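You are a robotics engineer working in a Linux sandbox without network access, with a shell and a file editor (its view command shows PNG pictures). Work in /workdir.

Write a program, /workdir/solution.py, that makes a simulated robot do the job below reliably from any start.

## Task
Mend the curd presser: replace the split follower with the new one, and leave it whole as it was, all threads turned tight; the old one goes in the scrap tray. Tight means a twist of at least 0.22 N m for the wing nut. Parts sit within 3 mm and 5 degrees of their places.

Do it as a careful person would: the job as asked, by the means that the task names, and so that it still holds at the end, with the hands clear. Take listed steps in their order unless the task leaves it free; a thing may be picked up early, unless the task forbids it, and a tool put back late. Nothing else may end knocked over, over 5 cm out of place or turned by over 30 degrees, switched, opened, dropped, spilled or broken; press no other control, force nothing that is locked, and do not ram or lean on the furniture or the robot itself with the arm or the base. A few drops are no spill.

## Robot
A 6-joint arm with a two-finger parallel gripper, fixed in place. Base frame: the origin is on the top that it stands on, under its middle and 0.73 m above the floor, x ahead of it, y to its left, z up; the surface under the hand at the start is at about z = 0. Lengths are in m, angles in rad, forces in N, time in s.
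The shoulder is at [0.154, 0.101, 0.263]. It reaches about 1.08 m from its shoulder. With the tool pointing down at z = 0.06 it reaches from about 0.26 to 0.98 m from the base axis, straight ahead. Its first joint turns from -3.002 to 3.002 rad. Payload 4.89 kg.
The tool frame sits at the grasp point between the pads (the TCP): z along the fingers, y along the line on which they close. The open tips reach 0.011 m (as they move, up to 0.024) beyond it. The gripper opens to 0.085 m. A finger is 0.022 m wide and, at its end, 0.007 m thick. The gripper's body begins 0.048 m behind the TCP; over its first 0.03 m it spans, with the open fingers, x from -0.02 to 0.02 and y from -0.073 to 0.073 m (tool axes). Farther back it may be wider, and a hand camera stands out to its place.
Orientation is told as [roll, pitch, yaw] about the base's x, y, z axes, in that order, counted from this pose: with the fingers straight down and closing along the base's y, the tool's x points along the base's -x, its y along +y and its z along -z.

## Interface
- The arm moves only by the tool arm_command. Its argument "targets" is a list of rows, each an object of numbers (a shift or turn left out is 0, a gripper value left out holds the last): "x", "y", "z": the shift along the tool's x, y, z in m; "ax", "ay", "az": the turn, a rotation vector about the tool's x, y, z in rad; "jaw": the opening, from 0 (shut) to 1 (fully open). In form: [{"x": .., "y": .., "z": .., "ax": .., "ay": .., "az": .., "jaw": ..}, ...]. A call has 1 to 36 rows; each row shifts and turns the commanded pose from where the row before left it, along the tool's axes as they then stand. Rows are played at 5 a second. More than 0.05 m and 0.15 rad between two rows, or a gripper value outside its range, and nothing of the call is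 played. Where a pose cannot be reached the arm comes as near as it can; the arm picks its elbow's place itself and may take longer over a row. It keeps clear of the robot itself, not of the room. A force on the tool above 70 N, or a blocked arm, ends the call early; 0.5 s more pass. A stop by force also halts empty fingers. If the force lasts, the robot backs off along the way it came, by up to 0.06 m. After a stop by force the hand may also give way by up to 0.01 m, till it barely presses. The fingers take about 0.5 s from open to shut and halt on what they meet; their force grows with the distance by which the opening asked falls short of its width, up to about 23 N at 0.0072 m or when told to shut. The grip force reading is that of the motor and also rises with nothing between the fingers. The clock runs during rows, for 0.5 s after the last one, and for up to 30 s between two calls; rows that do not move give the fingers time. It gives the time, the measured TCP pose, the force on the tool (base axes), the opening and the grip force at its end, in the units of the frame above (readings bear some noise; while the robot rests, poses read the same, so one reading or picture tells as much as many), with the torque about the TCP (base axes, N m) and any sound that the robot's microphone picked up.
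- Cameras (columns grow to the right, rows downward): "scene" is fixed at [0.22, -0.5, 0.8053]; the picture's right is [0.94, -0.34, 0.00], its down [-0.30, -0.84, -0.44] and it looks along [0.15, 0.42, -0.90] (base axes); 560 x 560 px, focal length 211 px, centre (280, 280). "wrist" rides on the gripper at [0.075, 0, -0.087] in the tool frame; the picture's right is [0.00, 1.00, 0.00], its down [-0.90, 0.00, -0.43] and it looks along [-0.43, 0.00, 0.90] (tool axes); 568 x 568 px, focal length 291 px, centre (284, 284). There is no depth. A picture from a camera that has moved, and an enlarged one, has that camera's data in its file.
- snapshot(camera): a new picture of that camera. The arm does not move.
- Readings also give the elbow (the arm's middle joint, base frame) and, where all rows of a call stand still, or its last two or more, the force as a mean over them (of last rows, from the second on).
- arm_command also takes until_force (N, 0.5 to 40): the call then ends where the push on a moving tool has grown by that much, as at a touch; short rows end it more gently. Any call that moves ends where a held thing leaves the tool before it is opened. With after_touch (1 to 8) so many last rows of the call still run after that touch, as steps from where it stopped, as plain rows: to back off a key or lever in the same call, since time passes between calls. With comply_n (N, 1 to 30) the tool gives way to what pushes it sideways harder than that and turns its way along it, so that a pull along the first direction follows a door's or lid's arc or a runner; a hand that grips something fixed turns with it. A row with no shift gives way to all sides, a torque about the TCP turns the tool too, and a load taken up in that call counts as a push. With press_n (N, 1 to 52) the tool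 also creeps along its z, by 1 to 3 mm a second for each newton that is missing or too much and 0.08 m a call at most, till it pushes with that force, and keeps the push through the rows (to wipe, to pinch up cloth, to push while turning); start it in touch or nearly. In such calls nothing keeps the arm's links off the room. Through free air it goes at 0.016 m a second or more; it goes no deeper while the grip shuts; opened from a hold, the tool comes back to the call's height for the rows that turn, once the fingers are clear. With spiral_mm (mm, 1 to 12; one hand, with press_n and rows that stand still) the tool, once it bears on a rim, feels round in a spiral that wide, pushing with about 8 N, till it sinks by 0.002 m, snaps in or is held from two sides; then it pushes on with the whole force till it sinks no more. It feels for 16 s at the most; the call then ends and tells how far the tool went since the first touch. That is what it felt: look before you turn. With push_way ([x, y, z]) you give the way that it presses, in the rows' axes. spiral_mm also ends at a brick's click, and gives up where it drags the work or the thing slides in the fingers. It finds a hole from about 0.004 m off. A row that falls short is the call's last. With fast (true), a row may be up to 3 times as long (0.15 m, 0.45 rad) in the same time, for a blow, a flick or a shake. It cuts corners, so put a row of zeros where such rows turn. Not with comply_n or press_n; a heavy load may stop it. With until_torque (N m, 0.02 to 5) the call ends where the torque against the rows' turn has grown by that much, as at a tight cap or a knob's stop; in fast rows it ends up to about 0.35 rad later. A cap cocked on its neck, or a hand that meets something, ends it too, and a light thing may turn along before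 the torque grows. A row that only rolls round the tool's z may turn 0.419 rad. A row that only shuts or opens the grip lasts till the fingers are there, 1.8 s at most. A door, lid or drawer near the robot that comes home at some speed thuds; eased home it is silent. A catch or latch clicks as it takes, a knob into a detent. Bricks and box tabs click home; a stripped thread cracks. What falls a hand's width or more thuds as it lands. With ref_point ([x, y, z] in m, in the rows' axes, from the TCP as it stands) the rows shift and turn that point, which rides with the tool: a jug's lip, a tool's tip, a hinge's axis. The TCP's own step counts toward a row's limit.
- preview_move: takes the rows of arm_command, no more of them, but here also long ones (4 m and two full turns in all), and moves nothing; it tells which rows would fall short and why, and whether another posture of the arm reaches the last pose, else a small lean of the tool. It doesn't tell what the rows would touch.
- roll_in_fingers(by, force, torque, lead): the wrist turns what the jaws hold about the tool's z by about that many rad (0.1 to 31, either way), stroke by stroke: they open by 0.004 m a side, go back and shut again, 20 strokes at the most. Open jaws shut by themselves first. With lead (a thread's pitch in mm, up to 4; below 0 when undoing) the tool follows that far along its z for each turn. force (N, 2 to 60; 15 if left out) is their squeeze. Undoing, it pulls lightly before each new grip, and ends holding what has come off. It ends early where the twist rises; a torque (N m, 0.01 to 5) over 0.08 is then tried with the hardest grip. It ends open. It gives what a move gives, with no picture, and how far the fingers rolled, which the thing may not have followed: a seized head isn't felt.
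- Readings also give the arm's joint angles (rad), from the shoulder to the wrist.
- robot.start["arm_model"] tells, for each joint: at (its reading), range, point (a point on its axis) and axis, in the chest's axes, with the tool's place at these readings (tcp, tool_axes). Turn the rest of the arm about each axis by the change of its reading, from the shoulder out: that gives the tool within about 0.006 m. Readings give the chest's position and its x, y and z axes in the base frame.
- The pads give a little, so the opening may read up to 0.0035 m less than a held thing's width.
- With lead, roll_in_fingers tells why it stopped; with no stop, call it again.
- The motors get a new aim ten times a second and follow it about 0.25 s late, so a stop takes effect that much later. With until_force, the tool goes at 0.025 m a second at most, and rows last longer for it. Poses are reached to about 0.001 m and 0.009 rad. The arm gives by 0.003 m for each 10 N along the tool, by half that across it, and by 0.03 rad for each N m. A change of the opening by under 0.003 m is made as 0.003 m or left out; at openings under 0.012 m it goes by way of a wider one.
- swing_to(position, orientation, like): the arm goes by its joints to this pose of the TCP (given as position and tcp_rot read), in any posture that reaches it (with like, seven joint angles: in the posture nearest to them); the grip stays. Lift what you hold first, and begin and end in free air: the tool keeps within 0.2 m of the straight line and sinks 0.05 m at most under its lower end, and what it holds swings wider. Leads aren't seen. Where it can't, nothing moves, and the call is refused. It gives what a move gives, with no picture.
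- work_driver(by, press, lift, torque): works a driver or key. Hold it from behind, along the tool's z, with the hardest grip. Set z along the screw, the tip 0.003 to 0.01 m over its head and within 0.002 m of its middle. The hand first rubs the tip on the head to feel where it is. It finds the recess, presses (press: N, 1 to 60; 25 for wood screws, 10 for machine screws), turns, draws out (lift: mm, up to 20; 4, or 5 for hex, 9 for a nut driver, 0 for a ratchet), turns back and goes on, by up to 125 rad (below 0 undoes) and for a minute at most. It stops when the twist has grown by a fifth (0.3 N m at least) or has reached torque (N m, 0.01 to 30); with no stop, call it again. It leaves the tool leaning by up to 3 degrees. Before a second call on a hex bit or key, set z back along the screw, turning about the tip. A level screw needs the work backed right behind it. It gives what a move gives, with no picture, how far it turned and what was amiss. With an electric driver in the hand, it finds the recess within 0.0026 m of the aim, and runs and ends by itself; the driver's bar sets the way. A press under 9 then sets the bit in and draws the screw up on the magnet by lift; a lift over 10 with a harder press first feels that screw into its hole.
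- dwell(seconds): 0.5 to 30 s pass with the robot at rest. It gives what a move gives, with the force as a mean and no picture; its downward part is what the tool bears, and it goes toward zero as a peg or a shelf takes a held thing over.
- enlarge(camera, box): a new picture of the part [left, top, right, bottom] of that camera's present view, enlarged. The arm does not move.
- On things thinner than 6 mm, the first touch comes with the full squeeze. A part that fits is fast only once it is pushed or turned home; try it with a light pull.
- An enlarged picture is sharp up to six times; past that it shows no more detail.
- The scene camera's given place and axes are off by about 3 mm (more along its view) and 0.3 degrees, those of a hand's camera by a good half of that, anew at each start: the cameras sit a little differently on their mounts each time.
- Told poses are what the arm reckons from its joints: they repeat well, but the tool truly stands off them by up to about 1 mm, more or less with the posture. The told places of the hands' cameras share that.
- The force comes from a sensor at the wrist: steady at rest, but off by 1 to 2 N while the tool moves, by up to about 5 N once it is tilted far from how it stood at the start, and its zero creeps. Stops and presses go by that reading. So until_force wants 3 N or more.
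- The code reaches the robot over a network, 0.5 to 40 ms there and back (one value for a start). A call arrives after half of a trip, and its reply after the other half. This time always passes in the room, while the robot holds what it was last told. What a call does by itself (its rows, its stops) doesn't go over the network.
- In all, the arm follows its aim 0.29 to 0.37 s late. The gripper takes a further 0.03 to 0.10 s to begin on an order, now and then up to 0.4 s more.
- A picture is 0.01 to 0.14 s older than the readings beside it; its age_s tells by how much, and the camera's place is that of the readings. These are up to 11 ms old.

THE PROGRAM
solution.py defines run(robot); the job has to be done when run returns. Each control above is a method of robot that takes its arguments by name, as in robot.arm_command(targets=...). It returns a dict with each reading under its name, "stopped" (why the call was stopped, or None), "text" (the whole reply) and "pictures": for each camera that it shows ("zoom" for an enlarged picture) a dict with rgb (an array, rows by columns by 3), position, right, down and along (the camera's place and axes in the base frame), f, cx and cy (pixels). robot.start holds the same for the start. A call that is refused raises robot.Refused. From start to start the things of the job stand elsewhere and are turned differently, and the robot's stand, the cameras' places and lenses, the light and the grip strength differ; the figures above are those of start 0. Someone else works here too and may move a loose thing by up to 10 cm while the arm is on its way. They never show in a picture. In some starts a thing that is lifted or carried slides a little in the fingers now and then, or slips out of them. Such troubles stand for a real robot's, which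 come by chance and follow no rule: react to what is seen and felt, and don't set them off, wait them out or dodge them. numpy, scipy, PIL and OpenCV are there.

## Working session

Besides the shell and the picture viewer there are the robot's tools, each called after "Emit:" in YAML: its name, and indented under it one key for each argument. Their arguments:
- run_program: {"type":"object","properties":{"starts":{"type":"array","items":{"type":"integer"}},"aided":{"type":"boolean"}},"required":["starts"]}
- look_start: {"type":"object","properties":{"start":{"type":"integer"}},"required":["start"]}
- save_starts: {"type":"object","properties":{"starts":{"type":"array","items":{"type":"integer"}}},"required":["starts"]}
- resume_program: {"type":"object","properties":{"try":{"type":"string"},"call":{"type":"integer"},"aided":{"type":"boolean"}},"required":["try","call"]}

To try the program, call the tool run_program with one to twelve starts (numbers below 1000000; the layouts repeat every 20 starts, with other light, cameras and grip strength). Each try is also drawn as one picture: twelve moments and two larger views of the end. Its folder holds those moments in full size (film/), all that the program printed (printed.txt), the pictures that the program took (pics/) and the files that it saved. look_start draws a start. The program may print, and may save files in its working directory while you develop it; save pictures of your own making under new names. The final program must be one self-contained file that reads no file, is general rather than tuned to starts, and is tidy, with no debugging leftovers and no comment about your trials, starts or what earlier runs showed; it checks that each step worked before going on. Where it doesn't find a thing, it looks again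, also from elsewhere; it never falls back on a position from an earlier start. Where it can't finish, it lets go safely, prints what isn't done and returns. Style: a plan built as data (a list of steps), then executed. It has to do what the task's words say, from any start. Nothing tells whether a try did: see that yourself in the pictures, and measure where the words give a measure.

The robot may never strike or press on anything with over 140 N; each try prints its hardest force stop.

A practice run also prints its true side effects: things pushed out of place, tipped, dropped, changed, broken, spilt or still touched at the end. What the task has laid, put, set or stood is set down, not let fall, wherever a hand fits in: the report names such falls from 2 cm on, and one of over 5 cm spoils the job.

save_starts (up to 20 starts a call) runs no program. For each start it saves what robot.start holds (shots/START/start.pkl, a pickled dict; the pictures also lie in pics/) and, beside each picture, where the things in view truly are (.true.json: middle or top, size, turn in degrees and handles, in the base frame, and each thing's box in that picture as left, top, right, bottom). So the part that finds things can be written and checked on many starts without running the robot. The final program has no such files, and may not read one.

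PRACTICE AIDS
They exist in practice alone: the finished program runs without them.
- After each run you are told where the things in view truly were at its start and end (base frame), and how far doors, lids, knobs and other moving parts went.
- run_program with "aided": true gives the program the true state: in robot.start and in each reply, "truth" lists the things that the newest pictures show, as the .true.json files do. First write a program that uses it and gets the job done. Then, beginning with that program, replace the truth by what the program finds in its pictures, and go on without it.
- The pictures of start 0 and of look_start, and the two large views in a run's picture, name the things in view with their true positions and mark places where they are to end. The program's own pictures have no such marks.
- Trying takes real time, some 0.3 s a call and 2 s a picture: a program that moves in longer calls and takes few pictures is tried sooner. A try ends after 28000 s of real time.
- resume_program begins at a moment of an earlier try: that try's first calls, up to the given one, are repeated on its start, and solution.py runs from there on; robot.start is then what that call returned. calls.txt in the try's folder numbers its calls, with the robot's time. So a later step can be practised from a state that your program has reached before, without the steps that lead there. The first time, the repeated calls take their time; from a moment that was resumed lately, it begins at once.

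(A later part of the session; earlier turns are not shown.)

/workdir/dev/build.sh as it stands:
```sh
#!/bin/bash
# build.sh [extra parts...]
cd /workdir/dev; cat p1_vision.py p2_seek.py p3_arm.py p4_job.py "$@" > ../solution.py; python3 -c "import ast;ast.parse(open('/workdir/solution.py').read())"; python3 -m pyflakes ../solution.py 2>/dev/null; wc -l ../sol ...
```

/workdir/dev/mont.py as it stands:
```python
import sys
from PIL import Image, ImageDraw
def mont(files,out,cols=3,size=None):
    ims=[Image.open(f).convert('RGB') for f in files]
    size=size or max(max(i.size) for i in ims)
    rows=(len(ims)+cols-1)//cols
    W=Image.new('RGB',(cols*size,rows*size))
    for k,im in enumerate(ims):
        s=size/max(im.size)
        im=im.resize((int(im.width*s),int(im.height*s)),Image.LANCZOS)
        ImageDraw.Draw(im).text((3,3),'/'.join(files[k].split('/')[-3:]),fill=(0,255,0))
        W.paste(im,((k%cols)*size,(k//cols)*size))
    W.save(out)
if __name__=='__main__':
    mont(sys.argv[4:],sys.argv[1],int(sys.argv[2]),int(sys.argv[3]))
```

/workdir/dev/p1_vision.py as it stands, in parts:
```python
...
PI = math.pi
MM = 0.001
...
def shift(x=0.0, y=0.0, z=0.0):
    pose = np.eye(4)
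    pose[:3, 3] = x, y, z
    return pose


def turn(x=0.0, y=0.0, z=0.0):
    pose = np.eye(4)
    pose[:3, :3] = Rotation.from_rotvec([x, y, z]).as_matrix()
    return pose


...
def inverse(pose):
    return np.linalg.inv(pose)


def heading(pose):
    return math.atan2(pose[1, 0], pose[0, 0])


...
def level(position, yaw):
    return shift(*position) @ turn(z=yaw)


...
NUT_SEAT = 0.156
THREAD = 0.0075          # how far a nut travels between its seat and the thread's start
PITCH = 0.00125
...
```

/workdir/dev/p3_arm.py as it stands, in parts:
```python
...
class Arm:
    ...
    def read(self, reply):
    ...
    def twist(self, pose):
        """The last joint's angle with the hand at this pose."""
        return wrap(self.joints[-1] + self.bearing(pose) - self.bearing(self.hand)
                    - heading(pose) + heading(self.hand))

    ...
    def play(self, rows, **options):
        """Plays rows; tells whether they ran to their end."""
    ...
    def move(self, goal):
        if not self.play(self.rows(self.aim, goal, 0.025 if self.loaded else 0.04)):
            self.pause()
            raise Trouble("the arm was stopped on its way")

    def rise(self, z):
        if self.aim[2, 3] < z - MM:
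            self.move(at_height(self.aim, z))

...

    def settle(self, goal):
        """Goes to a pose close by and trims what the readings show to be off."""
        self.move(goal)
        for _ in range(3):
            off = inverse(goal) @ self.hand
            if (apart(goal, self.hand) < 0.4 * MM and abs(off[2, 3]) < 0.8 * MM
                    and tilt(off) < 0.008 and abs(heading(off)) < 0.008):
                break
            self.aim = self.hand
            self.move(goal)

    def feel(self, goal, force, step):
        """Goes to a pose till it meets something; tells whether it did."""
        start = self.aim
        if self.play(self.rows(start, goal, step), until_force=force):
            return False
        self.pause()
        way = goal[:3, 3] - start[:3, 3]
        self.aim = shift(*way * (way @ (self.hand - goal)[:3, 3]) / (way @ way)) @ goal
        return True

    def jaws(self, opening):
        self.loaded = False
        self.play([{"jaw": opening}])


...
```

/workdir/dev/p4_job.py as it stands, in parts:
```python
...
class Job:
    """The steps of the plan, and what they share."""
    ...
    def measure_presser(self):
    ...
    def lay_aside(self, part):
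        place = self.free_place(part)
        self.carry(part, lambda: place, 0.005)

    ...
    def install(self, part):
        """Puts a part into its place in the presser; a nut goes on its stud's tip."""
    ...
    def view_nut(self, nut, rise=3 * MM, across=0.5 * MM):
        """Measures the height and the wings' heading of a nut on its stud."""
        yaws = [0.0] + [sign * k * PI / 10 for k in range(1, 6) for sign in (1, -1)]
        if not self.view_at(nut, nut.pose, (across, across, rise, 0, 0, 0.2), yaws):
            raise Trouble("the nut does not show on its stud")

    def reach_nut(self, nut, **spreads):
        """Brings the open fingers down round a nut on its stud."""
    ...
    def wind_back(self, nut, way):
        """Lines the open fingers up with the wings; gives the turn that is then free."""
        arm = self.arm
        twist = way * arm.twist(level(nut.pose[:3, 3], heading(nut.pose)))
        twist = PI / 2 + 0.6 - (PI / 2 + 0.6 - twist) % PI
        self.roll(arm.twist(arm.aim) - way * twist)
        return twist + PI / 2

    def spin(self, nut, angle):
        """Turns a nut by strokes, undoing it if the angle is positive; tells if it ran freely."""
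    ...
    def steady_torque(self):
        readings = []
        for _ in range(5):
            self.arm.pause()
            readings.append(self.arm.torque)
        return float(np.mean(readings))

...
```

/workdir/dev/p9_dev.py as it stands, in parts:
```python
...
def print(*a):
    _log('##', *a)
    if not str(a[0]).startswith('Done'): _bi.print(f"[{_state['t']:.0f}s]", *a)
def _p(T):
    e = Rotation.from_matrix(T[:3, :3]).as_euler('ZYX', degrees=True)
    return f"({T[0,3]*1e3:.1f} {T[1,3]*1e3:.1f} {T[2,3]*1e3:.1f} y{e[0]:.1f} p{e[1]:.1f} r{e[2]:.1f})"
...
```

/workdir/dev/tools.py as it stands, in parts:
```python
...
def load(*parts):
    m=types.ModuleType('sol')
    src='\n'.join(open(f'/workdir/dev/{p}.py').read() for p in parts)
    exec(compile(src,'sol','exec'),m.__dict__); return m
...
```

```bash
cd /workdir; awk '/put the new follower in the mould/{f=1} /put the far nut on its stud/{f=0} f' runs/011_start5/log.txt | cut -c1-230 | head -130
```

```text
## Done: put the new follower in the mould.
361 t473.2 grasp.approach.jaws n1 p 299.7 -519.8 222.2 r 5 19 -1569 j7 0.19 F[0.2, -1.4, -0.4] Tz0.02 g64.0  
362 t474.0 lookouts.rise.move n1 p 299.9 -519.7 260.5 r 7 19 -1569 j7 0.19 F[1.0, -1.1, -0.6] Tz0.03 g64.0  
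363 preview_move lookouts.travel.reaches every row is in reach
364 t476.2 lookouts.travel.move n8 p 19.4 -559.3 260.1 r 2 5 -1887 j7 0.00 F[0.3, -0.8, -0.6] Tz0.03 g63.6  
365 t477.2 lookouts.look.pause n0 p 20.2 -559.1 260.1 r 0 3 -1887 j7 0.00 F[0.4, -0.8, -0.8] Tz0.02 g63.6  
366 snapshot lookouts.look.picture 
   FIT34 bar find.sight.best_fit s0.94 of2 (19.5 -558.4 0.0 y89.7 p0.0 r0.0)  TRUE [20, -559] z0 y-90.0 t0
367 t478.6 approach.travel.move n3 p 20.4 -558.5 149.9 r 4 4 -1569 j7 -0.31 F[0.9, -1.4, 0.4] Tz0.03 g63.6  
368 t479.6 view_at.look.pause n0 p 20.4 -558.4 150.4 r 2 2 -1571 j7 -0.31 F[0.6, -1.4, 0.2] Tz0.03 g64.0  
369 enlarge view_at.look.picture 
   FIT35 bar approach.view_at.best_fit s0.94 of1 (19.5 -558.7 0.0 y89.8 p0.0 r0.0)  TRUE [20, -559] z0 y-90.0 t0
370 t480.9 grasp.settle.move n3 p 20.0 -558.0 45.9 r 4 4 -1571 j7 -0.31 F[0.3, -1.0, 0.2] Tz0.03 g63.6  
371 t481.7 grasp.settle.move n1 p 19.0 -558.8 46.2 r -7 3 -1571 j7 -0.31 F[0.5, -1.0, -0.4] Tz0.02 g63.6  
372 t482.5 grasp.settle.move n1 p 20.1 -558.7 45.8 r 2 -5 -1580 j7 -0.30 F[-0.1, -0.8, -0.2] Tz0.03 g63.6  
373 t483.3 grasp.settle.move n1 p 18.9 -559.3 46.0 r 3 2 -1571 j7 -0.31 F[0.4, -1.0, -0.8] Tz0.04 g63.6  
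374 t484.9 take.grasp.feel n6{'until_force': 6} p 18.8 -558.9 35.0 r 3 3 -1571 j7 -0.32 F[0.6, -0.3, -0.7] Tz0.03 g64.0 stopped in row 5: the force on the tool changed by as much as was asked; the commanded pos 
375 t485.9 grasp.feel.pause n0 p 18.8 -558.9 35.0 r 3 2 -1571 j7 -0.31 F[0.4, -0.1, 0.2] Tz0.04 g64.0  
376 t487.1 grasp.rise.move n3 p 19.0 -559.1 149.4 r 2 2 -1571 j7 -0.31 F[0.2, -1.4, -0.8] Tz0.0 g64.0  
377 t487.9 grasp.approach.jaws n1 p 18.9 -559.4 149.2 r 3 3 -1571 j7 -0.31 F[0.1, -1.3, -0.6] Tz0.0 g64.0  
378 t489.1 lookouts.rise.move n3 p 19.1 -559.1 260.3 r 2 2 -1571 j7 -0.31 F[0.5, -0.2, -1.0] Tz0.01 g64.0  
379 t490.3 lookouts.travel.move n3 p 19.1 -559.1 260.0 r 2 4 -1885 j7 0.00 F[0.5, -1.3, -1.1] Tz0.02 g64.0  
380 t491.3 lookouts.look.pause n0 p 19.1 -559.1 260.0 r 2 4 -1883 j7 -0.00 F[0.4, -1.3, -1.1] Tz0.02 g64.0  
381 snapshot lookouts.look.picture 
   FIT36 bar find.sight.best_fit none of 0
   FIT37 bar find.sight.best_fit s0.96 of5 (66.3 -646.8 0.0 y89.7 p0.0 r0.0)  TRUE [66, -648] z0 y-90.0 t0
382 preview_move approach.travel.reaches every row is in reach
383 t492.7 approach.travel.move n3 p 66.5 -647.6 260.3 r -3 2 -1573 j7 -0.20 F[0.1, -0.4, -0.8] Tz0.02 g64.0  
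384 t493.9 approach.travel.move n3 p 66.3 -647.6 149.8 r -2 0 -1576 j7 -0.19 F[0.2, -0.7, -0.4] Tz0.03 g64.0  
385 t495.0 view_at.look.pause n0 p 66.3 -647.3 150.0 r -2 0 -1576 j7 -0.19 F[0.3, -0.7, -0.4] Tz0.04 g64.0  
386 enlarge view_at.look.picture 
   FIT38 bar approach.view_at.best_fit s0.90 of1 (65.9 -647.2 0.0 y89.6 p0.0 r0.0)  TRUE [66, -648] z0 y-90.0 t0
387 t496.2 grasp.settle.move n3 p 66.2 -648.0 45.5 r -2 0 -1574 j7 -0.19 F[0.3, -0.8, -0.5] Tz0.03 g63.6  
388 t497.0 grasp.settle.move n1 p 65.3 -646.9 45.8 r -2 -2 -1574 j7 -0.20 F[0.7, 0.1, -0.2] Tz0.03 g63.6  
389 t497.8 grasp.settle.move n1 p 66.3 -646.7 46.8 r 7 -2 -1585 j7 -0.19 F[0.4, -0.5, -0.3] Tz0.02 g64.0  
390 t498.6 grasp.settle.move n1 p 66.4 -647.9 45.6 r -1 8 -1575 j7 -0.19 F[0.9, -1.3, -0.8] Tz0.02 g63.6  
391 t500.4 take.grasp.feel n6{'until_force': 6} p 65.5 -648.1 24.6 r -1 8 -1576 j7 -0.19 F[0.2, -1.1, 0.3] Tz0.03 g63.6  
392 t501.2 grasp.settle.move n1 p 65.5 -648.1 24.8 r -1 7 -1576 j7 -0.19 F[0.0, -0.9, 0.1] Tz0.02 g63.6  
393 t502.0 grasp.settle.move n1 p 65.4 -647.0 24.6 r -2 -2 -1576 j7 -0.20 F[0.7, -1.2, -0.4] Tz0.03 g63.6  
394 t503.0 grasp.settle.move n1 p 66.6 -647.0 25.5 r -2 -2 -1576 j7 -0.19 F[0.1, -1.1, -0.2] Tz0.02 g63.6  
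395 t503.8 grasp.settle.move n1 p 66.3 -647.2 24.4 r -2 0 -1576 j7 -0.19 F[0.0, -0.2, -0.5] Tz0.02 g63.6  
396 t505.0 take.grasp.jaws n1 p 66.0 -647.1 24.6 r -2 0 -1576 j7 -0.19 F[0.7, -0.3, -0.4] Tz0.01 g36.0  
397 t506.4 carry.take.feel n4{'until_force': 9} p 66.0 -646.9 34.4 r -2 0 -1576 j7 -0.19 F[0.6, -0.1, -1.3] Tz0.01 g36.0  
398 t508.8 travel.rise.move n9 p 65.8 -647.6 259.6 r -2 -2 -1576 j7 -0.19 F[0.4, -1.0, -2.2] Tz0.01 g36.0  
399 preview_move lower.travel.reaches every row is in reach
400 t511.8 lower.travel.move n11 p 299.0 -520.0 260.4 r 3 5 -1576 j7 0.20 F[0.3, -1.1, -1.3] Tz0.03 g36.0  
401 t512.8 lower.travel.move n2 p 298.9 -520.1 214.6 r 2 0 -1567 j7 0.19 F[-0.2, -1.1, -0.8] Tz0.02 g36.0  
402 t513.8 check_hold.look.pause n0 p 298.9 -520.2 214.9 r 2 2 -1567 j7 0.19 F[0.2, -0.9, -0.9] Tz0.02 g36.0  
403 snapshot check_hold.look.picture 
   FIT39 bar lower.check_hold.best_fit s0.92 of5 (299.0 -520.4 189.5 y-89.7 p0.3 r0.4) inhand(0.3 0.1 -25.4 y0.0 p0.2 r0.3) TRUE [299, -520] z190 y-90.0 t0
404 t514.7 lower.settle.move n1 p 299.0 -519.5 205.5 r 2 2 -1567 j7 0.19 F[0.5, -0.9, -1.4] Tz0.03 g36.0  
405 t515.5 lower.settle.move n1 p 299.8 -519.8 204.6 r -7 -7 -1576 j7 0.21 F[0.0, -1.1, -1.1] Tz0.02 g36.0  
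406 t516.3 lower.settle.move n1 p 299.9 -519.7 204.6 r -7 -7 -1576 j7 0.21 F[0.0, -1.2, -1.2] Tz0.02 g36.0  
407 t517.1 lower.settle.move n1 p 299.0 -518.8 205.5 r -7 2 -1567 j7 0.19 F[0.6, -0.6, -1.1] Tz0.01 g36.0  
408 t523.8 carry.lower.feel n33{'until_force': 4} p 299.1 -519.3 162.7 r -5 2 -1568 j7 0.19 F[0.3, -0.3, 0.0] Tz0.03 g36.0 stopped in row 31: the force on the tool changed by as much as was asked; the commanded po 
409 t524.8 lower.feel.pause n0 p 299.1 -519.3 162.7 r -5 2 -1568 j7 0.19 F[0.4, -0.5, -0.3] Tz0.03 g36.0  
410 t525.8 carry.release.jaws n1 p 299.1 -519.3 162.7 r -5 2 -1568 j7 0.19 F[0.3, -0.6, -0.4] Tz0.02 g64.0  
411 t527.2 install.carry.move n4 p 298.9 -519.0 287.7 r -5 0 -1568 j7 0.19 F[0.7, -0.5, -0.3] Tz0.01 g64.0  
412 t528.3 view_at.look.pause n0 p 298.9 -519.1 287.4 r -5 2 -1568 j7 0.19 F[0.6, -0.4, -0.1] Tz0.01 g64.0  
413 enlarge view_at.look.picture 
   FIT40 bar carry.view_at.best_fit s0.91 of1 (298.9 -519.3 138.0 y-89.8 p0.0 r0.0)  TRUE [299, -520] z138 y-90.0 t0
## Done: put the cross bar on the studs.
414 t529.4 grasp.approach.jaws n1 p 298.9 -519.1 287.3 r -5 2 -1568 j7 0.19 F[0.3, -0.6, -0.3] Tz0.01 g51.2  
415 preview_move lookouts.travel.reaches every row is in reach
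416 t531.2 lookouts.travel.move n6 p 129.2 -410.1 259.9 r 0 2 -1721 j7 -0.01 F[0.9, -1.3, -0.4] Tz0.03 g51.2  
417 t532.2 lookouts.look.pause n0 p 129.5 -410.3 259.9 r -4 4 -1721 j7 -0.01 F[1.3, -1.2, -0.3] Tz0.03 g51.2  
418 snapshot lookouts.look.picture 
   FIT41 nut find.sight.best_fit s0.74 of1 (130.4 -409.7 0.0 y90.5 p0.0 r0.0)  TRUE [131, -411] z0 y-89.0 t0
419 t533.9 approach.travel.move n5 p 129.5 -408.8 70.0 r -2 3 -1558 j7 -0.17 F[0.4, -0.7, 0.1] Tz0.01 g51.2  
420 t535.0 view_at.look.pause n0 p 129.5 -408.9 70.4 r -3 2 -1561 j7 -0.17 F[0.7, -1.2, 0.3] Tz0.01 g51.2  
421 enlarge view_at.look.picture 
   FIT42 nut approach.view_at.best_fit s0.95 of1 (130.3 -410.2 0.0 y90.4 p0.0 r0.0)  TRUE [131, -411] z0 y-89.0 t0
422 t535.9 grasp.settle.move n1 p 129.5 -409.5 49.0 r -3 4 -1561 j7 -0.17 F[0.6, -0.4, -0.3] Tz0.03 g51.2  
423 t536.6 grasp.settle.move n1 p 130.3 -410.5 49.0 r 7 2 -1560 j7 -0.17 F[0.5, -0.8, -0.5] Tz0.02 g51.2  
424 t538.5 take.grasp.feel n6{'until_force': 6} p 130.7 -410.6 26.3 r 5 1 -1560 j7 -0.17 F[0.9, -0.9, -0.6] Tz0.03 g51.2  
425 t539.2 grasp.settle.move n1 p 130.7 -410.6 26.3 r 5 1 -1560 j7 -0.17 F[1.2, -0.6, -0.7] Tz0.02 g51.2  
426 t540.0 grasp.settle.move n1 p 130.8 -410.6 26.3 r -3 2 -1569 j7 -0.16 F[0.9, -0.9, -0.1] Tz0.02 g51.2  
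427 t540.9 grasp.settle.move n1 p 129.5 -409.7 26.3 r -3 -7 -1560 j7 -0.17 F[0.4, -0.9, -0.4] Tz0.02 g51.2  
428 t541.6 grasp.settle.move n1 p 130.3 -409.6 24.9 r 7 2 -1561 j7 -0.17 F[0.0, -1.0, -0.5] Tz0.03 g51.2  
429 t543.2 take.grasp.jaws n1 p 130.6 -410.3 25.0 r 5 2 -1560 j7 -0.17 F[0.1, -0.8, -0.5] Tz0.02 g18.0  
430 t544.6 carry.take.feel n4{'until_force': 9} p 130.5 -410.3 35.7 r 7 2 -1561 j7 -0.17 F[0.5, -0.8, -1.1] Tz0.01 g18.0  
431 t547.0 travel.rise.move n9 p 129.8 -410.6 259.2 r 7 2 -1561 j7 -0.17 F[-0.3, -1.1, -0.4] Tz0.01 g18.0  
432 preview_move lower.travel.reaches every row is in reach
433 t549.9 lower.travel.move n11 p 298.8 -605.2 259.8 r 2 5 -1569 j7 0.16 F[0.6, -0.7, -0.7] Tz0.02 g18.0  
434 t550.9 lower.travel.move n2 p 298.4 -605.3 215.1 r 2 4 -1569 j7 0.16 F[0.0, -0.3, -0.2] Tz0.03 g18.0  
435 t551.9 check_hold.look.pause n0 p 298.4 -605.2 215.0 r 2 5 -1569 j7 0.16 F[0.1, -0.5, -0.2] Tz0.02 g18.0  
436 enlarge check_hold.look.picture 
   FIT43 nut lower.check_hold.best_fit s1.00 of5 (298.4 -605.2 190.0 y-90.0 p0.2 r0.0) inhand(0.2 -0.1 -25.0 y-0.1 p-0.0 r-0.1) TRUE [299, -605] z190 y-90.0 t0
437 t552.8 lower.settle.move n1 p 298.5 -605.7 204.0 r 2 5 -1569 j7 0.16 F[0.9, -0.8, -0.4] Tz0.04 g18.0  
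438 t553.5 lower.settle.move n1 p 299.7 -604.7 204.7 r 2 5 -1569 j7 0.17 F[0.0, -0.7, -0.8] Tz0.02 g18.0  
439 t556.6 carry.lower.feel n16{'until_force': 4} p 299.3 -604.8 188.3 r 2 5 -1569 j7 0.17 F[0.3, -1.0, -0.1] Tz0.03 g18.0 stopped in row 13: the force on the tool changed by as much as was asked; the commanded po 
440 t557.6 lower.feel.pause n0 p 299.3 -604.8 188.3 r 2 5 -1569 j7 0.17 F[0.1, -1.0, -0.3] Tz0.02 g18.0  
441 t558.6 carry.release.jaws n1 p 299.3 -604.7 188.3 r 0 -3 -1569 j7 0.17 F[0.1, -1.1, -0.1] Tz0.02 g50.8  
442 t559.6 install.carry.move n2 p 299.2 -604.9 234.3 r 2 0 -1569 j7 0.17 F[0.2, -0.9, -0.4] Tz0.01 g50.8  
443 t560.6 view_at.look.pause n0 p 299.2 -604.8 233.9 r 2 1 -1569 j7 0.17 F[0.3, -0.9, -0.3] Tz0.0 g50.8  
444 enlarge view_at.look.picture 
   FIT44 nut carry.view_at.best_fit s0.97 of1 (299.2 -605.0 163.5 y-91.5 p0.0 r0.0)  TRUE [300, -605] z163 y-91.0 t0
```

```bash
cd /workdir; tail -5 runs/011_start5/calls.txt | cut -c1-300; grep -i -c -E "crack|sound|click|thud" runs/011_start5/log.txt; ls runs/011_start5/pics | tail -6; ls runs/011_start5/film; python3 - <<'E'
import pickle
d=pickle.load(open('/workdir/runs/011_start5/fits/050.pkl','rb'))
for t in d['truth']: print(t)
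E
python3 dev/mont.py /tmp/m.png 3 640 runs/008_start5/film/11_441s.png runs/008_start5/film/06_340s.png runs/011_start5/film/11_*.png $(ls runs/011_start5/pics/*.png | tail -3)
```

```text
542 700.4 s arm_command
543 701.4 s dwell
544 701.5 s enlarge
545 702.5 s arm_command
546 704.1 s arm_command
0
583_zoom.json
583_zoom.png
589_zoom.json
589_zoom.png
595_zoom.json
595_zoom.png
00_0s.png
01_23s.png
02_58s.png
03_83s.png
04_122s.png
05_172s.png
06_243s.png
07_338s.png
08_463s.png
09_541s.png
10_634s.png
11_704s.png
{'name': 'curd mould', 'centre': [0.3, -0.52, 0.062], 'size': [0.11, 0.11, 0.075], 'yaw': -90.0, 'tilt': 0, 'foot_top_z': [0.024, 0.099]}
{'name': 'new follower', 'centre': [0.3, -0.52, 0.105], 'size': [0.1, 0.1, 0.066], 'yaw': -51.0, 'tilt': 0, 'foot_top_z': [0.072, 0.138]}
{'name': 'cross bar', 'centre': [0.299, -0.52, 0.147], 'size': [0.216, 0.036, 0.018], 'yaw': -89.0, 'tilt': 1, 'foot_top_z': [0.136, 0.159]}
{'name': 'wing nut', 'centre': [0.129, -0.52, 0.011], 'size': [0.042, 0.018, 0.021], 'yaw': 90.0, 'tilt': 0, 'foot_top_z': [0.0, 0.021]}
{'name': 'wing nut', 'centre': [0.3, -0.605, 0.165], 'size': [0.042, 0.018, 0.021], 'yaw': -134.0, 'tilt': 0, 'foot_top_z': [0.155, 0.176]}
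{'name': 'split follower', 'centre': [0.407, -0.252, 0.037], 'size': [0.1, 0.1, 0.066], 'yaw': -90.0, 'tilt': 0, 'foot_top_z': [0.004, 0.07]}
{'name': 'leaflet', 'centre': [0.547, -0.81, 0.133], 'size': [0.42, 0.193, 0.265], 'yaw': -73.0, 'tilt': 0, 'foot_top_z': [0.0, 0.265]}
{'name': 'scrap tray', 'centre': [0.405, -0.25, 0.015], 'size': [0.17, 0.15, 0.03], 'yaw': -90.0, 'tilt': 0, 'foot_top_z': [0.0, 0.03]}
```

View /tmp/m.png

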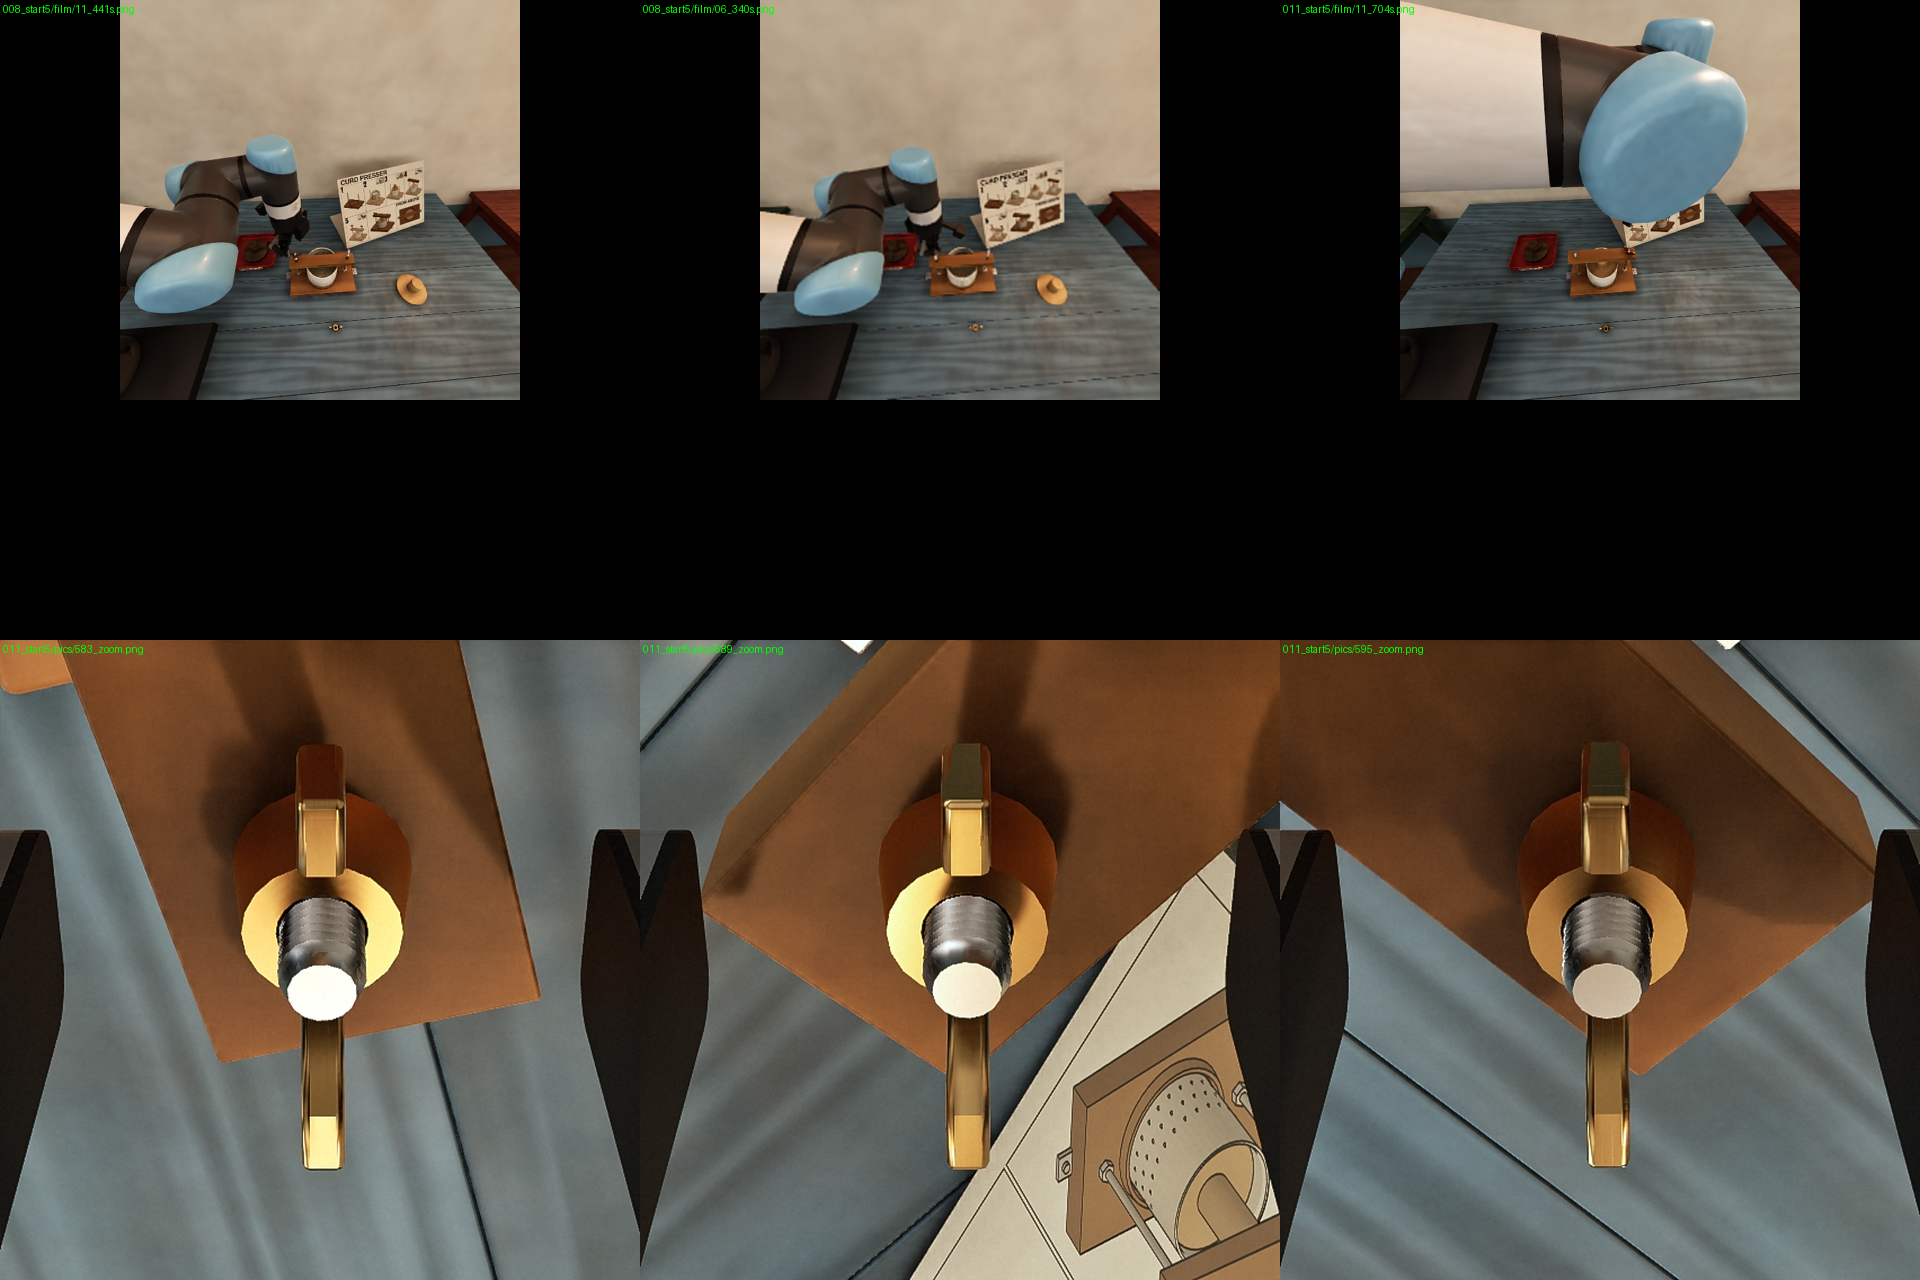

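```bash
cd /workdir/dev; python3 - <<'E'
s=open('p1_vision.py').read()
s=s.replace("THREAD = 0.0075 ","THREAD = 0.0072 ")
open('p1_vision.py','w').write(s)
s=open('p3_arm.py').read()
old=s[s.index("    def settle(self, goal):"):s.index("    def feel(")]
new='''    def settle(self, goal, slack=0.9 * MM):
        """Goes to a pose close by, and trims it while the readings show it off by over `slack`."""
        self.move(goal)
        for _ in range(4):
            off = goal[:3, 3] - self.hand[:3, 3]
            lean = Rotation.from_matrix(self.hand[:3, :3].T @ goal[:3, :3]).as_rotvec()
            askew = np.linalg.norm(lean) > 0.014
            if np.linalg.norm(off * [1, 1, 0.6]) < slack and not askew:
                break
            self.aim = shift(*-0.6 * off) @ goal @ turn(*-0.7 * askew * lean)
            self.move(goal)

'''
s=s.replace(old,new)
open('p3_arm.py','w').write(s)
E
cat > x_thread.py <<'E'


def _steps(job, nut, n, da=0.08, limit=9):
    arm = job.arm
    job.wind_back(nut, -1)
    zero = job.steady_torque(); arm.jaws(0.0); out = []
    for k in range(n):
        arm.play([{"az": da}, {"az": 0.0}])
        out.append(f"{arm.torque - zero:.2f}/{arm.gap*1e3:.1f}")
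        if arm.torque - zero > limit or arm.twist(arm.aim) > 2.7: break
    nut.pose = level(nut.pose[:3, 3], heading(arm.hand))
    arm.jaws(nut.jaw); job.view_nut(nut)
    print(' '.join(out), _p(nut.pose))

def _run(robot):
    job = Job(robot); arm = job.arm
    arm.jaws(1.0); job.measure_presser()
    near, far = job.parts['near nut'], job.parts['far nut']
    for p in (near, far): p.pose = job.presser @ p.home
    if robot.start['position'][0] > 0.55:
        job.reach_nut(near, rise=0, across=2 * MM)
        job.spin(near, 2 * PI); job.view_nut(near); print('undone', _p(near.pose))
        print('free', job.spin(near, -3 * PI)); job.view_nut(near); print(_p(near.pose))
        _steps(job, near, 30); _steps(job, near, 30)
    else:
        job.reach_nut(near, rise=0, across=2 * MM)
        job.spin(near, 6 * PI); job.view_nut(near); print('near undone', _p(near.pose))
        arm.rise(0.24)
        job.reach_nut(far, rise=0, across=2 * MM)
        _steps(job, far, 12, limit=0.33)
        job.spin(far, PI); job.view_nut(far); print('far undone', _p(far.pose))
        _steps(job, far, 30, 0.12, limit=0.33); _steps(job, far, 30, 0.12, limit=0.33)
    arm.rise(0.3)
E
./build.sh p9_dev.py x_thread.py
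```

```text
1299 ../solution.py
```

Emit:
run_program:
  starts: [5,2]
  aided: true

```text
start 5: the program ran to its end; ended at 159 s after 138 calls; force stops 0; side effects: none; picture: runs/012_start5/film.png
truly, at the start (base frame, m): curd mould middle [0.3, -0.52, 0.062], turned -90.0 degrees; new follower middle [0.217, -0.822, 0.033], turned -50.0 degrees; cross bar middle [0.3, -0.52, 0.147], turned -90.0 degrees; wing nut middle [0.3, -0.435, 0.166], turned -90.0 degrees; wing nut middle [0.3, -0.605, 0.166], turned -90.0 degrees; split follower middle [0.3, -0.52, 0.105], turned -90.0 degrees; scrap top [0.405, -0.25, 0.004], turned -90.0 degrees; scrap tray middle [0.405, -0.25, 0.015], turned -90.0 degrees
truly, at the end (base frame, m): curd mould middle [0.3, -0.52, 0.062], turned -90.0 degrees; new follower middle [0.217, -0.822, 0.033], turned -50.0 degrees; cross bar middle [0.3, -0.52, 0.147], turned -90.0 degrees; wing nut middle [0.3, -0.435, 0.166], turned -90.0 degrees; wing nut middle [0.3, -0.605, 0.166], turned -90.0 degrees; split follower middle [0.3, -0.52, 0.105], turned -90.0 degrees; scrap top [0.405, -0.25, 0.004], turned -90.0 degrees; scrap tray middle [0.405, -0.25, 0.015], turned -90.0 degrees
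[54s] undone (299.1 -435.2 156.7 y-112.6 p0.0 r0.0)
[74s] free False
[75s] (299.4 -435.1 156.0 y-53.5 p0.0 r0.0)
[116s] 0.04/18.0 0.03/18.0 0.09/18.0 0.14/18.0 0.12/18.0 0.04/17.6 0.01/17.6 -0.08/17.2 0.13/16.8 0.17/16.8 0.23/16.8 0.27/16.8 0.30/16.8 0.40/17.2 0.75/17.2 1.68/18.8 1.74/21.2 2.07/23.6 2.48/26.4 3.03/29.2 3.65/32.0 1.09/32.8 1.07/33.6 0.85/28.0 0.77/28.4 0.69/28.8 0.63/28.8 0.32/16.0 0.46/15.6 0.57/14.8 (299.3 -434.7 155.7 y90.3 p0.0 r0.0)
[157s] 0.15/18.0 0.08/18.0 0.03/18.0 -0.04/17.6 0.00/17.2 0.27/17.2 0.49/17.2 1.10/18.0 1.73/20.0 1.67/22.8 2.21/24.8 2.70/27.6 3.23/30.8 3.92/33.6 1.23/34.4 1.10/35.2 1.10/35.6 1.00/36.0 0.96/36.4 0.98/36.0 0.32/15.6 0.47/15.2 0.65/15.2 0.06/12.0 0.10/10.4 0.16/9.2 0.06/0.0 0.03/0.0 0.66/0.0 0.01/0.0 (299.4 -434.7 155.2 y90.0 p0.0 r0.0)
end at 158.6 calls 138

start 2: the program ran to its end; ended at 173 s after 140 calls; force stops 0; side effects: none; picture: runs/012_start2/film.png
truly, at the start (base frame, m): curd mould middle [0.2, -0.57, 0.062], turned -90.0 degrees; new follower middle [0.178, -0.83, 0.033], turned 125.0 degrees; cross bar middle [0.2, -0.57, 0.147], turned -90.0 degrees; wing nut middle [0.2, -0.485, 0.166], turned -90.0 degrees; wing nut middle [0.2, -0.655, 0.166], turned -90.0 degrees; split follower middle [0.2, -0.57, 0.105], turned -90.0 degrees; scrap top [0.305, -0.3, 0.004], turned -90.0 degrees; scrap tray middle [0.305, -0.3, 0.015], turned -90.0 degrees
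truly, at the end (base frame, m): curd mould middle [0.2, -0.57, 0.062], turned -90.0 degrees; new follower middle [0.178, -0.83, 0.033], turned 125.0 degrees; cross bar middle [0.2, -0.57, 0.147], turned -89.0 degrees; wing nut middle [0.2, -0.485, 0.17], turned -113.0 degrees; wing nut middle [0.2, -0.655, 0.166], turned -90.0 degrees; split follower middle [0.2, -0.57, 0.105], turned -90.0 degrees; scrap top [0.305, -0.3, 0.004], turned -90.0 degrees; leaflet middle [0.432, -0.891, 0.133], turned -99.0 degrees
[86s] near undone (200.1 -484.6 158.9 y-113.0 p0.0 r0.0)
[111s] 0.10/18.0 0.04/17.6 -0.02/17.6 -0.10/17.2 0.14/16.4 0.35/17.2 (200.1 -654.9 155.2 y-90.4 p0.0 r0.0)
[123s] far undone (200.0 -654.6 155.9 y-114.6 p0.0 r0.0)
[152s] 0.03/18.0 0.04/18.0 0.02/18.0 0.02/18.0 0.00/18.0 0.04/18.0 0.04/18.0 0.02/18.0 0.04/18.0 0.03/18.0 0.04/18.0 0.06/18.0 0.01/18.0 0.02/18.0 0.02/18.0 0.03/18.0 0.03/18.0 0.03/18.0 0.08/18.0 (200.3 -655.0 155.4 y114.5 p0.0 r0.0)
[172s] 0.10/18.0 0.04/17.6 -0.03/17.2 0.11/16.8 0.20/16.8 0.24/16.8 0.27/17.2 0.44/17.2 (200.3 -654.9 155.0 y-90.4 p0.0 r0.0)
end at 173.1 calls 140
```

```bash
cd /workdir/dev; cat > x_thread2.py <<'E'


def _down(job, nut, strokes=19):
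    global NUT_SEAT, THREAD
    job.reach_nut(nut); print('engage', _p(nut.pose))
    NUT_SEAT -= 0.005; THREAD += 0.005
    total = 0; last = heading(nut.pose); out = []
    for k in range(strokes):
        room = job.wind_back(nut, -1); y0 = job.arm.twist(job.arm.aim)
        free = job.spin(nut, -room + 0.005); total += job.arm.twist(job.arm.aim) - y0
        if k in (1, 5, 10) or k > 11 or not free:
            job.view_nut(nut); out.append(f"{math.degrees(total):.0f}:{nut.pose[2,3]*1e3:.1f}/{math.degrees(heading(nut.pose)):.0f}")
        if not free: break
    NUT_SEAT += 0.005; THREAD -= 0.005
    print('free' if free else 'STOP', ' '.join(out))
    job.arm.rise(0.24)

def _off(job, nut):
    job.reach_nut(nut, rise=0, across=2 * MM)
    nut.home = inverse(job.presser) @ level(nut.pose[:3, 3], heading(job.presser))
    job.spin(nut, PI / 2); job.view_nut(nut); job.spin(nut, 12.5 * PI); job.view_nut(nut); job.arm.rise(0.235)

def _run(robot):
    job = Job(robot); arm = job.arm
    arm.jaws(1.0); views = job.measure_presser(); job.front = -1
    near, far = job.parts['near nut'], job.parts['far nut']
    for p in (near, far): p.pose = job.presser @ p.home
    x = robot.start['position'][0]
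    if abs(x - 0.5775) < 0.002:      # 5
        _off(job, near); job.lay_aside(near); _off(job, far); job.install(far); _down(job, far)
    elif abs(x - 0.4505) < 0.001:    # 2
        _off(job, far); job.install(far); _down(job, far)
    elif abs(x - 0.4481) < 0.001:    # 0
        _off(job, near); job.install(near); _down(job, near)
    else:
        _off(job, far); far.home = far.home @ turn(z=0.8); job.install(far); _down(job, far)
    arm.rise(0.3)
E
./build.sh p9_dev.py x_thread2.py
```

```text
1303 ../solution.py
```

Emit:
run_program:
  starts: [5,2,0,13]
  aided: true

```text
start 5: the program ran to its end; ended at 441 s after 309 calls; force stops 0; side effects: none; picture: runs/013_start5/film.png
truly, at the start (base frame, m): curd mould middle [0.3, -0.52, 0.062], turned -90.0 degrees; new follower middle [0.217, -0.822, 0.033], turned -50.0 degrees; cross bar middle [0.3, -0.52, 0.147], turned -90.0 degrees; wing nut middle [0.3, -0.435, 0.166], turned -90.0 degrees; wing nut middle [0.3, -0.605, 0.166], turned -90.0 degrees; split follower middle [0.3, -0.52, 0.105], turned -90.0 degrees; scrap top [0.405, -0.25, 0.004], turned -90.0 degrees; scrap tray middle [0.405, -0.25, 0.015], turned -90.0 degrees
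truly, at the end (base frame, m): curd mould middle [0.3, -0.52, 0.062], turned -90.0 degrees; new follower middle [0.217, -0.822, 0.033], turned -50.0 degrees; cross bar middle [0.3, -0.52, 0.147], turned -90.0 degrees; wing nut middle [0.129, -0.52, 0.011], turned 90.0 degrees; wing nut middle [0.3, -0.605, 0.166], turned 96.0 degrees; split follower middle [0.3, -0.52, 0.105], turned -90.0 degrees; scrap top [0.405, -0.25, 0.004], turned -90.0 degrees; leaflet middle [0.547, -0.81, 0.133], turned -73.0 degrees
[168s]   it slipped from the fingers
[337s] engage (299.0 -605.1 163.0 y-90.2 p0.0 r0.0)
[439s] STOP 260:162.5/-170 980:159.8/-170 1879:156.8/-169 2174:155.4/-84
end at 441.1 calls 309

start 2: the program ran to its end; ended at 274 s after 187 calls; force stops 0; side effects: none; picture: runs/013_start2/film.png
truly, at the start (base frame, m): curd mould middle [0.2, -0.57, 0.062], turned -90.0 degrees; new follower middle [0.178, -0.83, 0.033], turned 125.0 degrees; cross bar middle [0.2, -0.57, 0.147], turned -90.0 degrees; wing nut middle [0.2, -0.485, 0.166], turned -90.0 degrees; wing nut middle [0.2, -0.655, 0.166], turned -90.0 degrees; split follower middle [0.2, -0.57, 0.105], turned -90.0 degrees; scrap top [0.305, -0.3, 0.004], turned -90.0 degrees; scrap tray middle [0.305, -0.3, 0.015], turned -90.0 degrees
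truly, at the end (base frame, m): curd mould middle [0.2, -0.57, 0.062], turned -90.0 degrees; new follower middle [0.178, -0.83, 0.033], turned 125.0 degrees; cross bar middle [0.2, -0.57, 0.147], turned -90.0 degrees; wing nut middle [0.2, -0.655, 0.166], turned 107.0 degrees; split follower middle [0.2, -0.57, 0.105], turned -90.0 degrees; scrap top [0.305, -0.3, 0.004], turned -90.0 degrees; leaflet middle [0.432, -0.891, 0.133], turned -99.0 degrees
[163s] engage (200.4 -654.7 162.6 y-89.8 p0.0 r0.0)
[272s] STOP 270:161.4/-179 991:159.1/-179 1892:156.3/-180 2167:155.1/-74
end at 273.6 calls 187

start 0: the program ran to its end; ended at 291 s after 191 calls; force stops 0; side effects: none; picture: runs/013_start0/film.png
truly, at the start (base frame, m): curd mould middle [0.3, -0.42, 0.062], turned -90.0 degrees; new follower middle [0.135, -0.546, 0.033], turned -158.0 degrees; cross bar middle [0.3, -0.42, 0.147], turned -90.0 degrees; wing nut middle [0.3, -0.335, 0.166], turned -90.0 degrees; wing nut middle [0.3, -0.505, 0.166], turned -90.0 degrees; split follower middle [0.3, -0.42, 0.105], turned -90.0 degrees; scrap top [0.405, -0.15, 0.004], turned -90.0 degrees
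truly, at the end (base frame, m): curd mould middle [0.3, -0.42, 0.062], turned -90.0 degrees; new follower middle [0.135, -0.546, 0.033], turned -158.0 degrees; cross bar middle [0.3, -0.42, 0.147], turned -90.0 degrees; wing nut middle [0.3, -0.335, 0.167], turned 122.0 degrees; wing nut middle [0.3, -0.505, 0.166], turned -90.0 degrees; split follower middle [0.3, -0.42, 0.105], turned -90.0 degrees; scrap top [0.405, -0.15, 0.004], turned -90.0 degrees; scrap tray middle [0.405, -0.15, 0.015], turned -90.0 degrees
[179s] engage (300.2 -335.6 162.8 y-90.0 p0.0 r0.0)
[289s] STOP 254:162.0/-163 974:159.9/-163 1875:156.7/-163 2145:155.6/-58
end at 291.3 calls 191

start 13: the program ran to its end; ended at 284 s after 193 calls; force stops 0; side effects: none; picture: runs/013_start13/film.png
truly, at the start (base frame, m): curd mould middle [0.25, -0.57, 0.062], turned -90.0 degrees; new follower middle [0.195, -0.875, 0.033], turned -162.0 degrees; cross bar middle [0.25, -0.57, 0.147], turned -90.0 degrees; wing nut middle [0.25, -0.485, 0.166], turned -90.0 degrees; wing nut middle [0.25, -0.655, 0.166], turned -90.0 degrees; split follower middle [0.25, -0.57, 0.105], turned -90.0 degrees; scrap top [0.355, -0.3, 0.004], turned -90.0 degrees; scrap tray middle [0.355, -0.3, 0.015], turned -90.0 degrees
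truly, at the end (base frame, m): curd mould middle [0.25, -0.57, 0.062], turned -90.0 degrees; new follower middle [0.195, -0.875, 0.033], turned -162.0 degrees; cross bar middle [0.25, -0.57, 0.147], turned -90.0 degrees; wing nut middle [0.25, -0.485, 0.166], turned -90.0 degrees; wing nut middle [0.25, -0.655, 0.166], turned 144.0 degrees; split follower middle [0.25, -0.57, 0.105], turned -90.0 degrees; leaflet middle [0.48, -0.761, 0.133], turned -79.0 degrees
[177s] engage (250.0 -654.6 162.8 y-44.1 p0.0 r0.0)
[282s] STOP 311:161.7/-175 1031:159.1/-175 1932:156.2/-174 2174:155.3/-36
end at 283.9 calls 193
```

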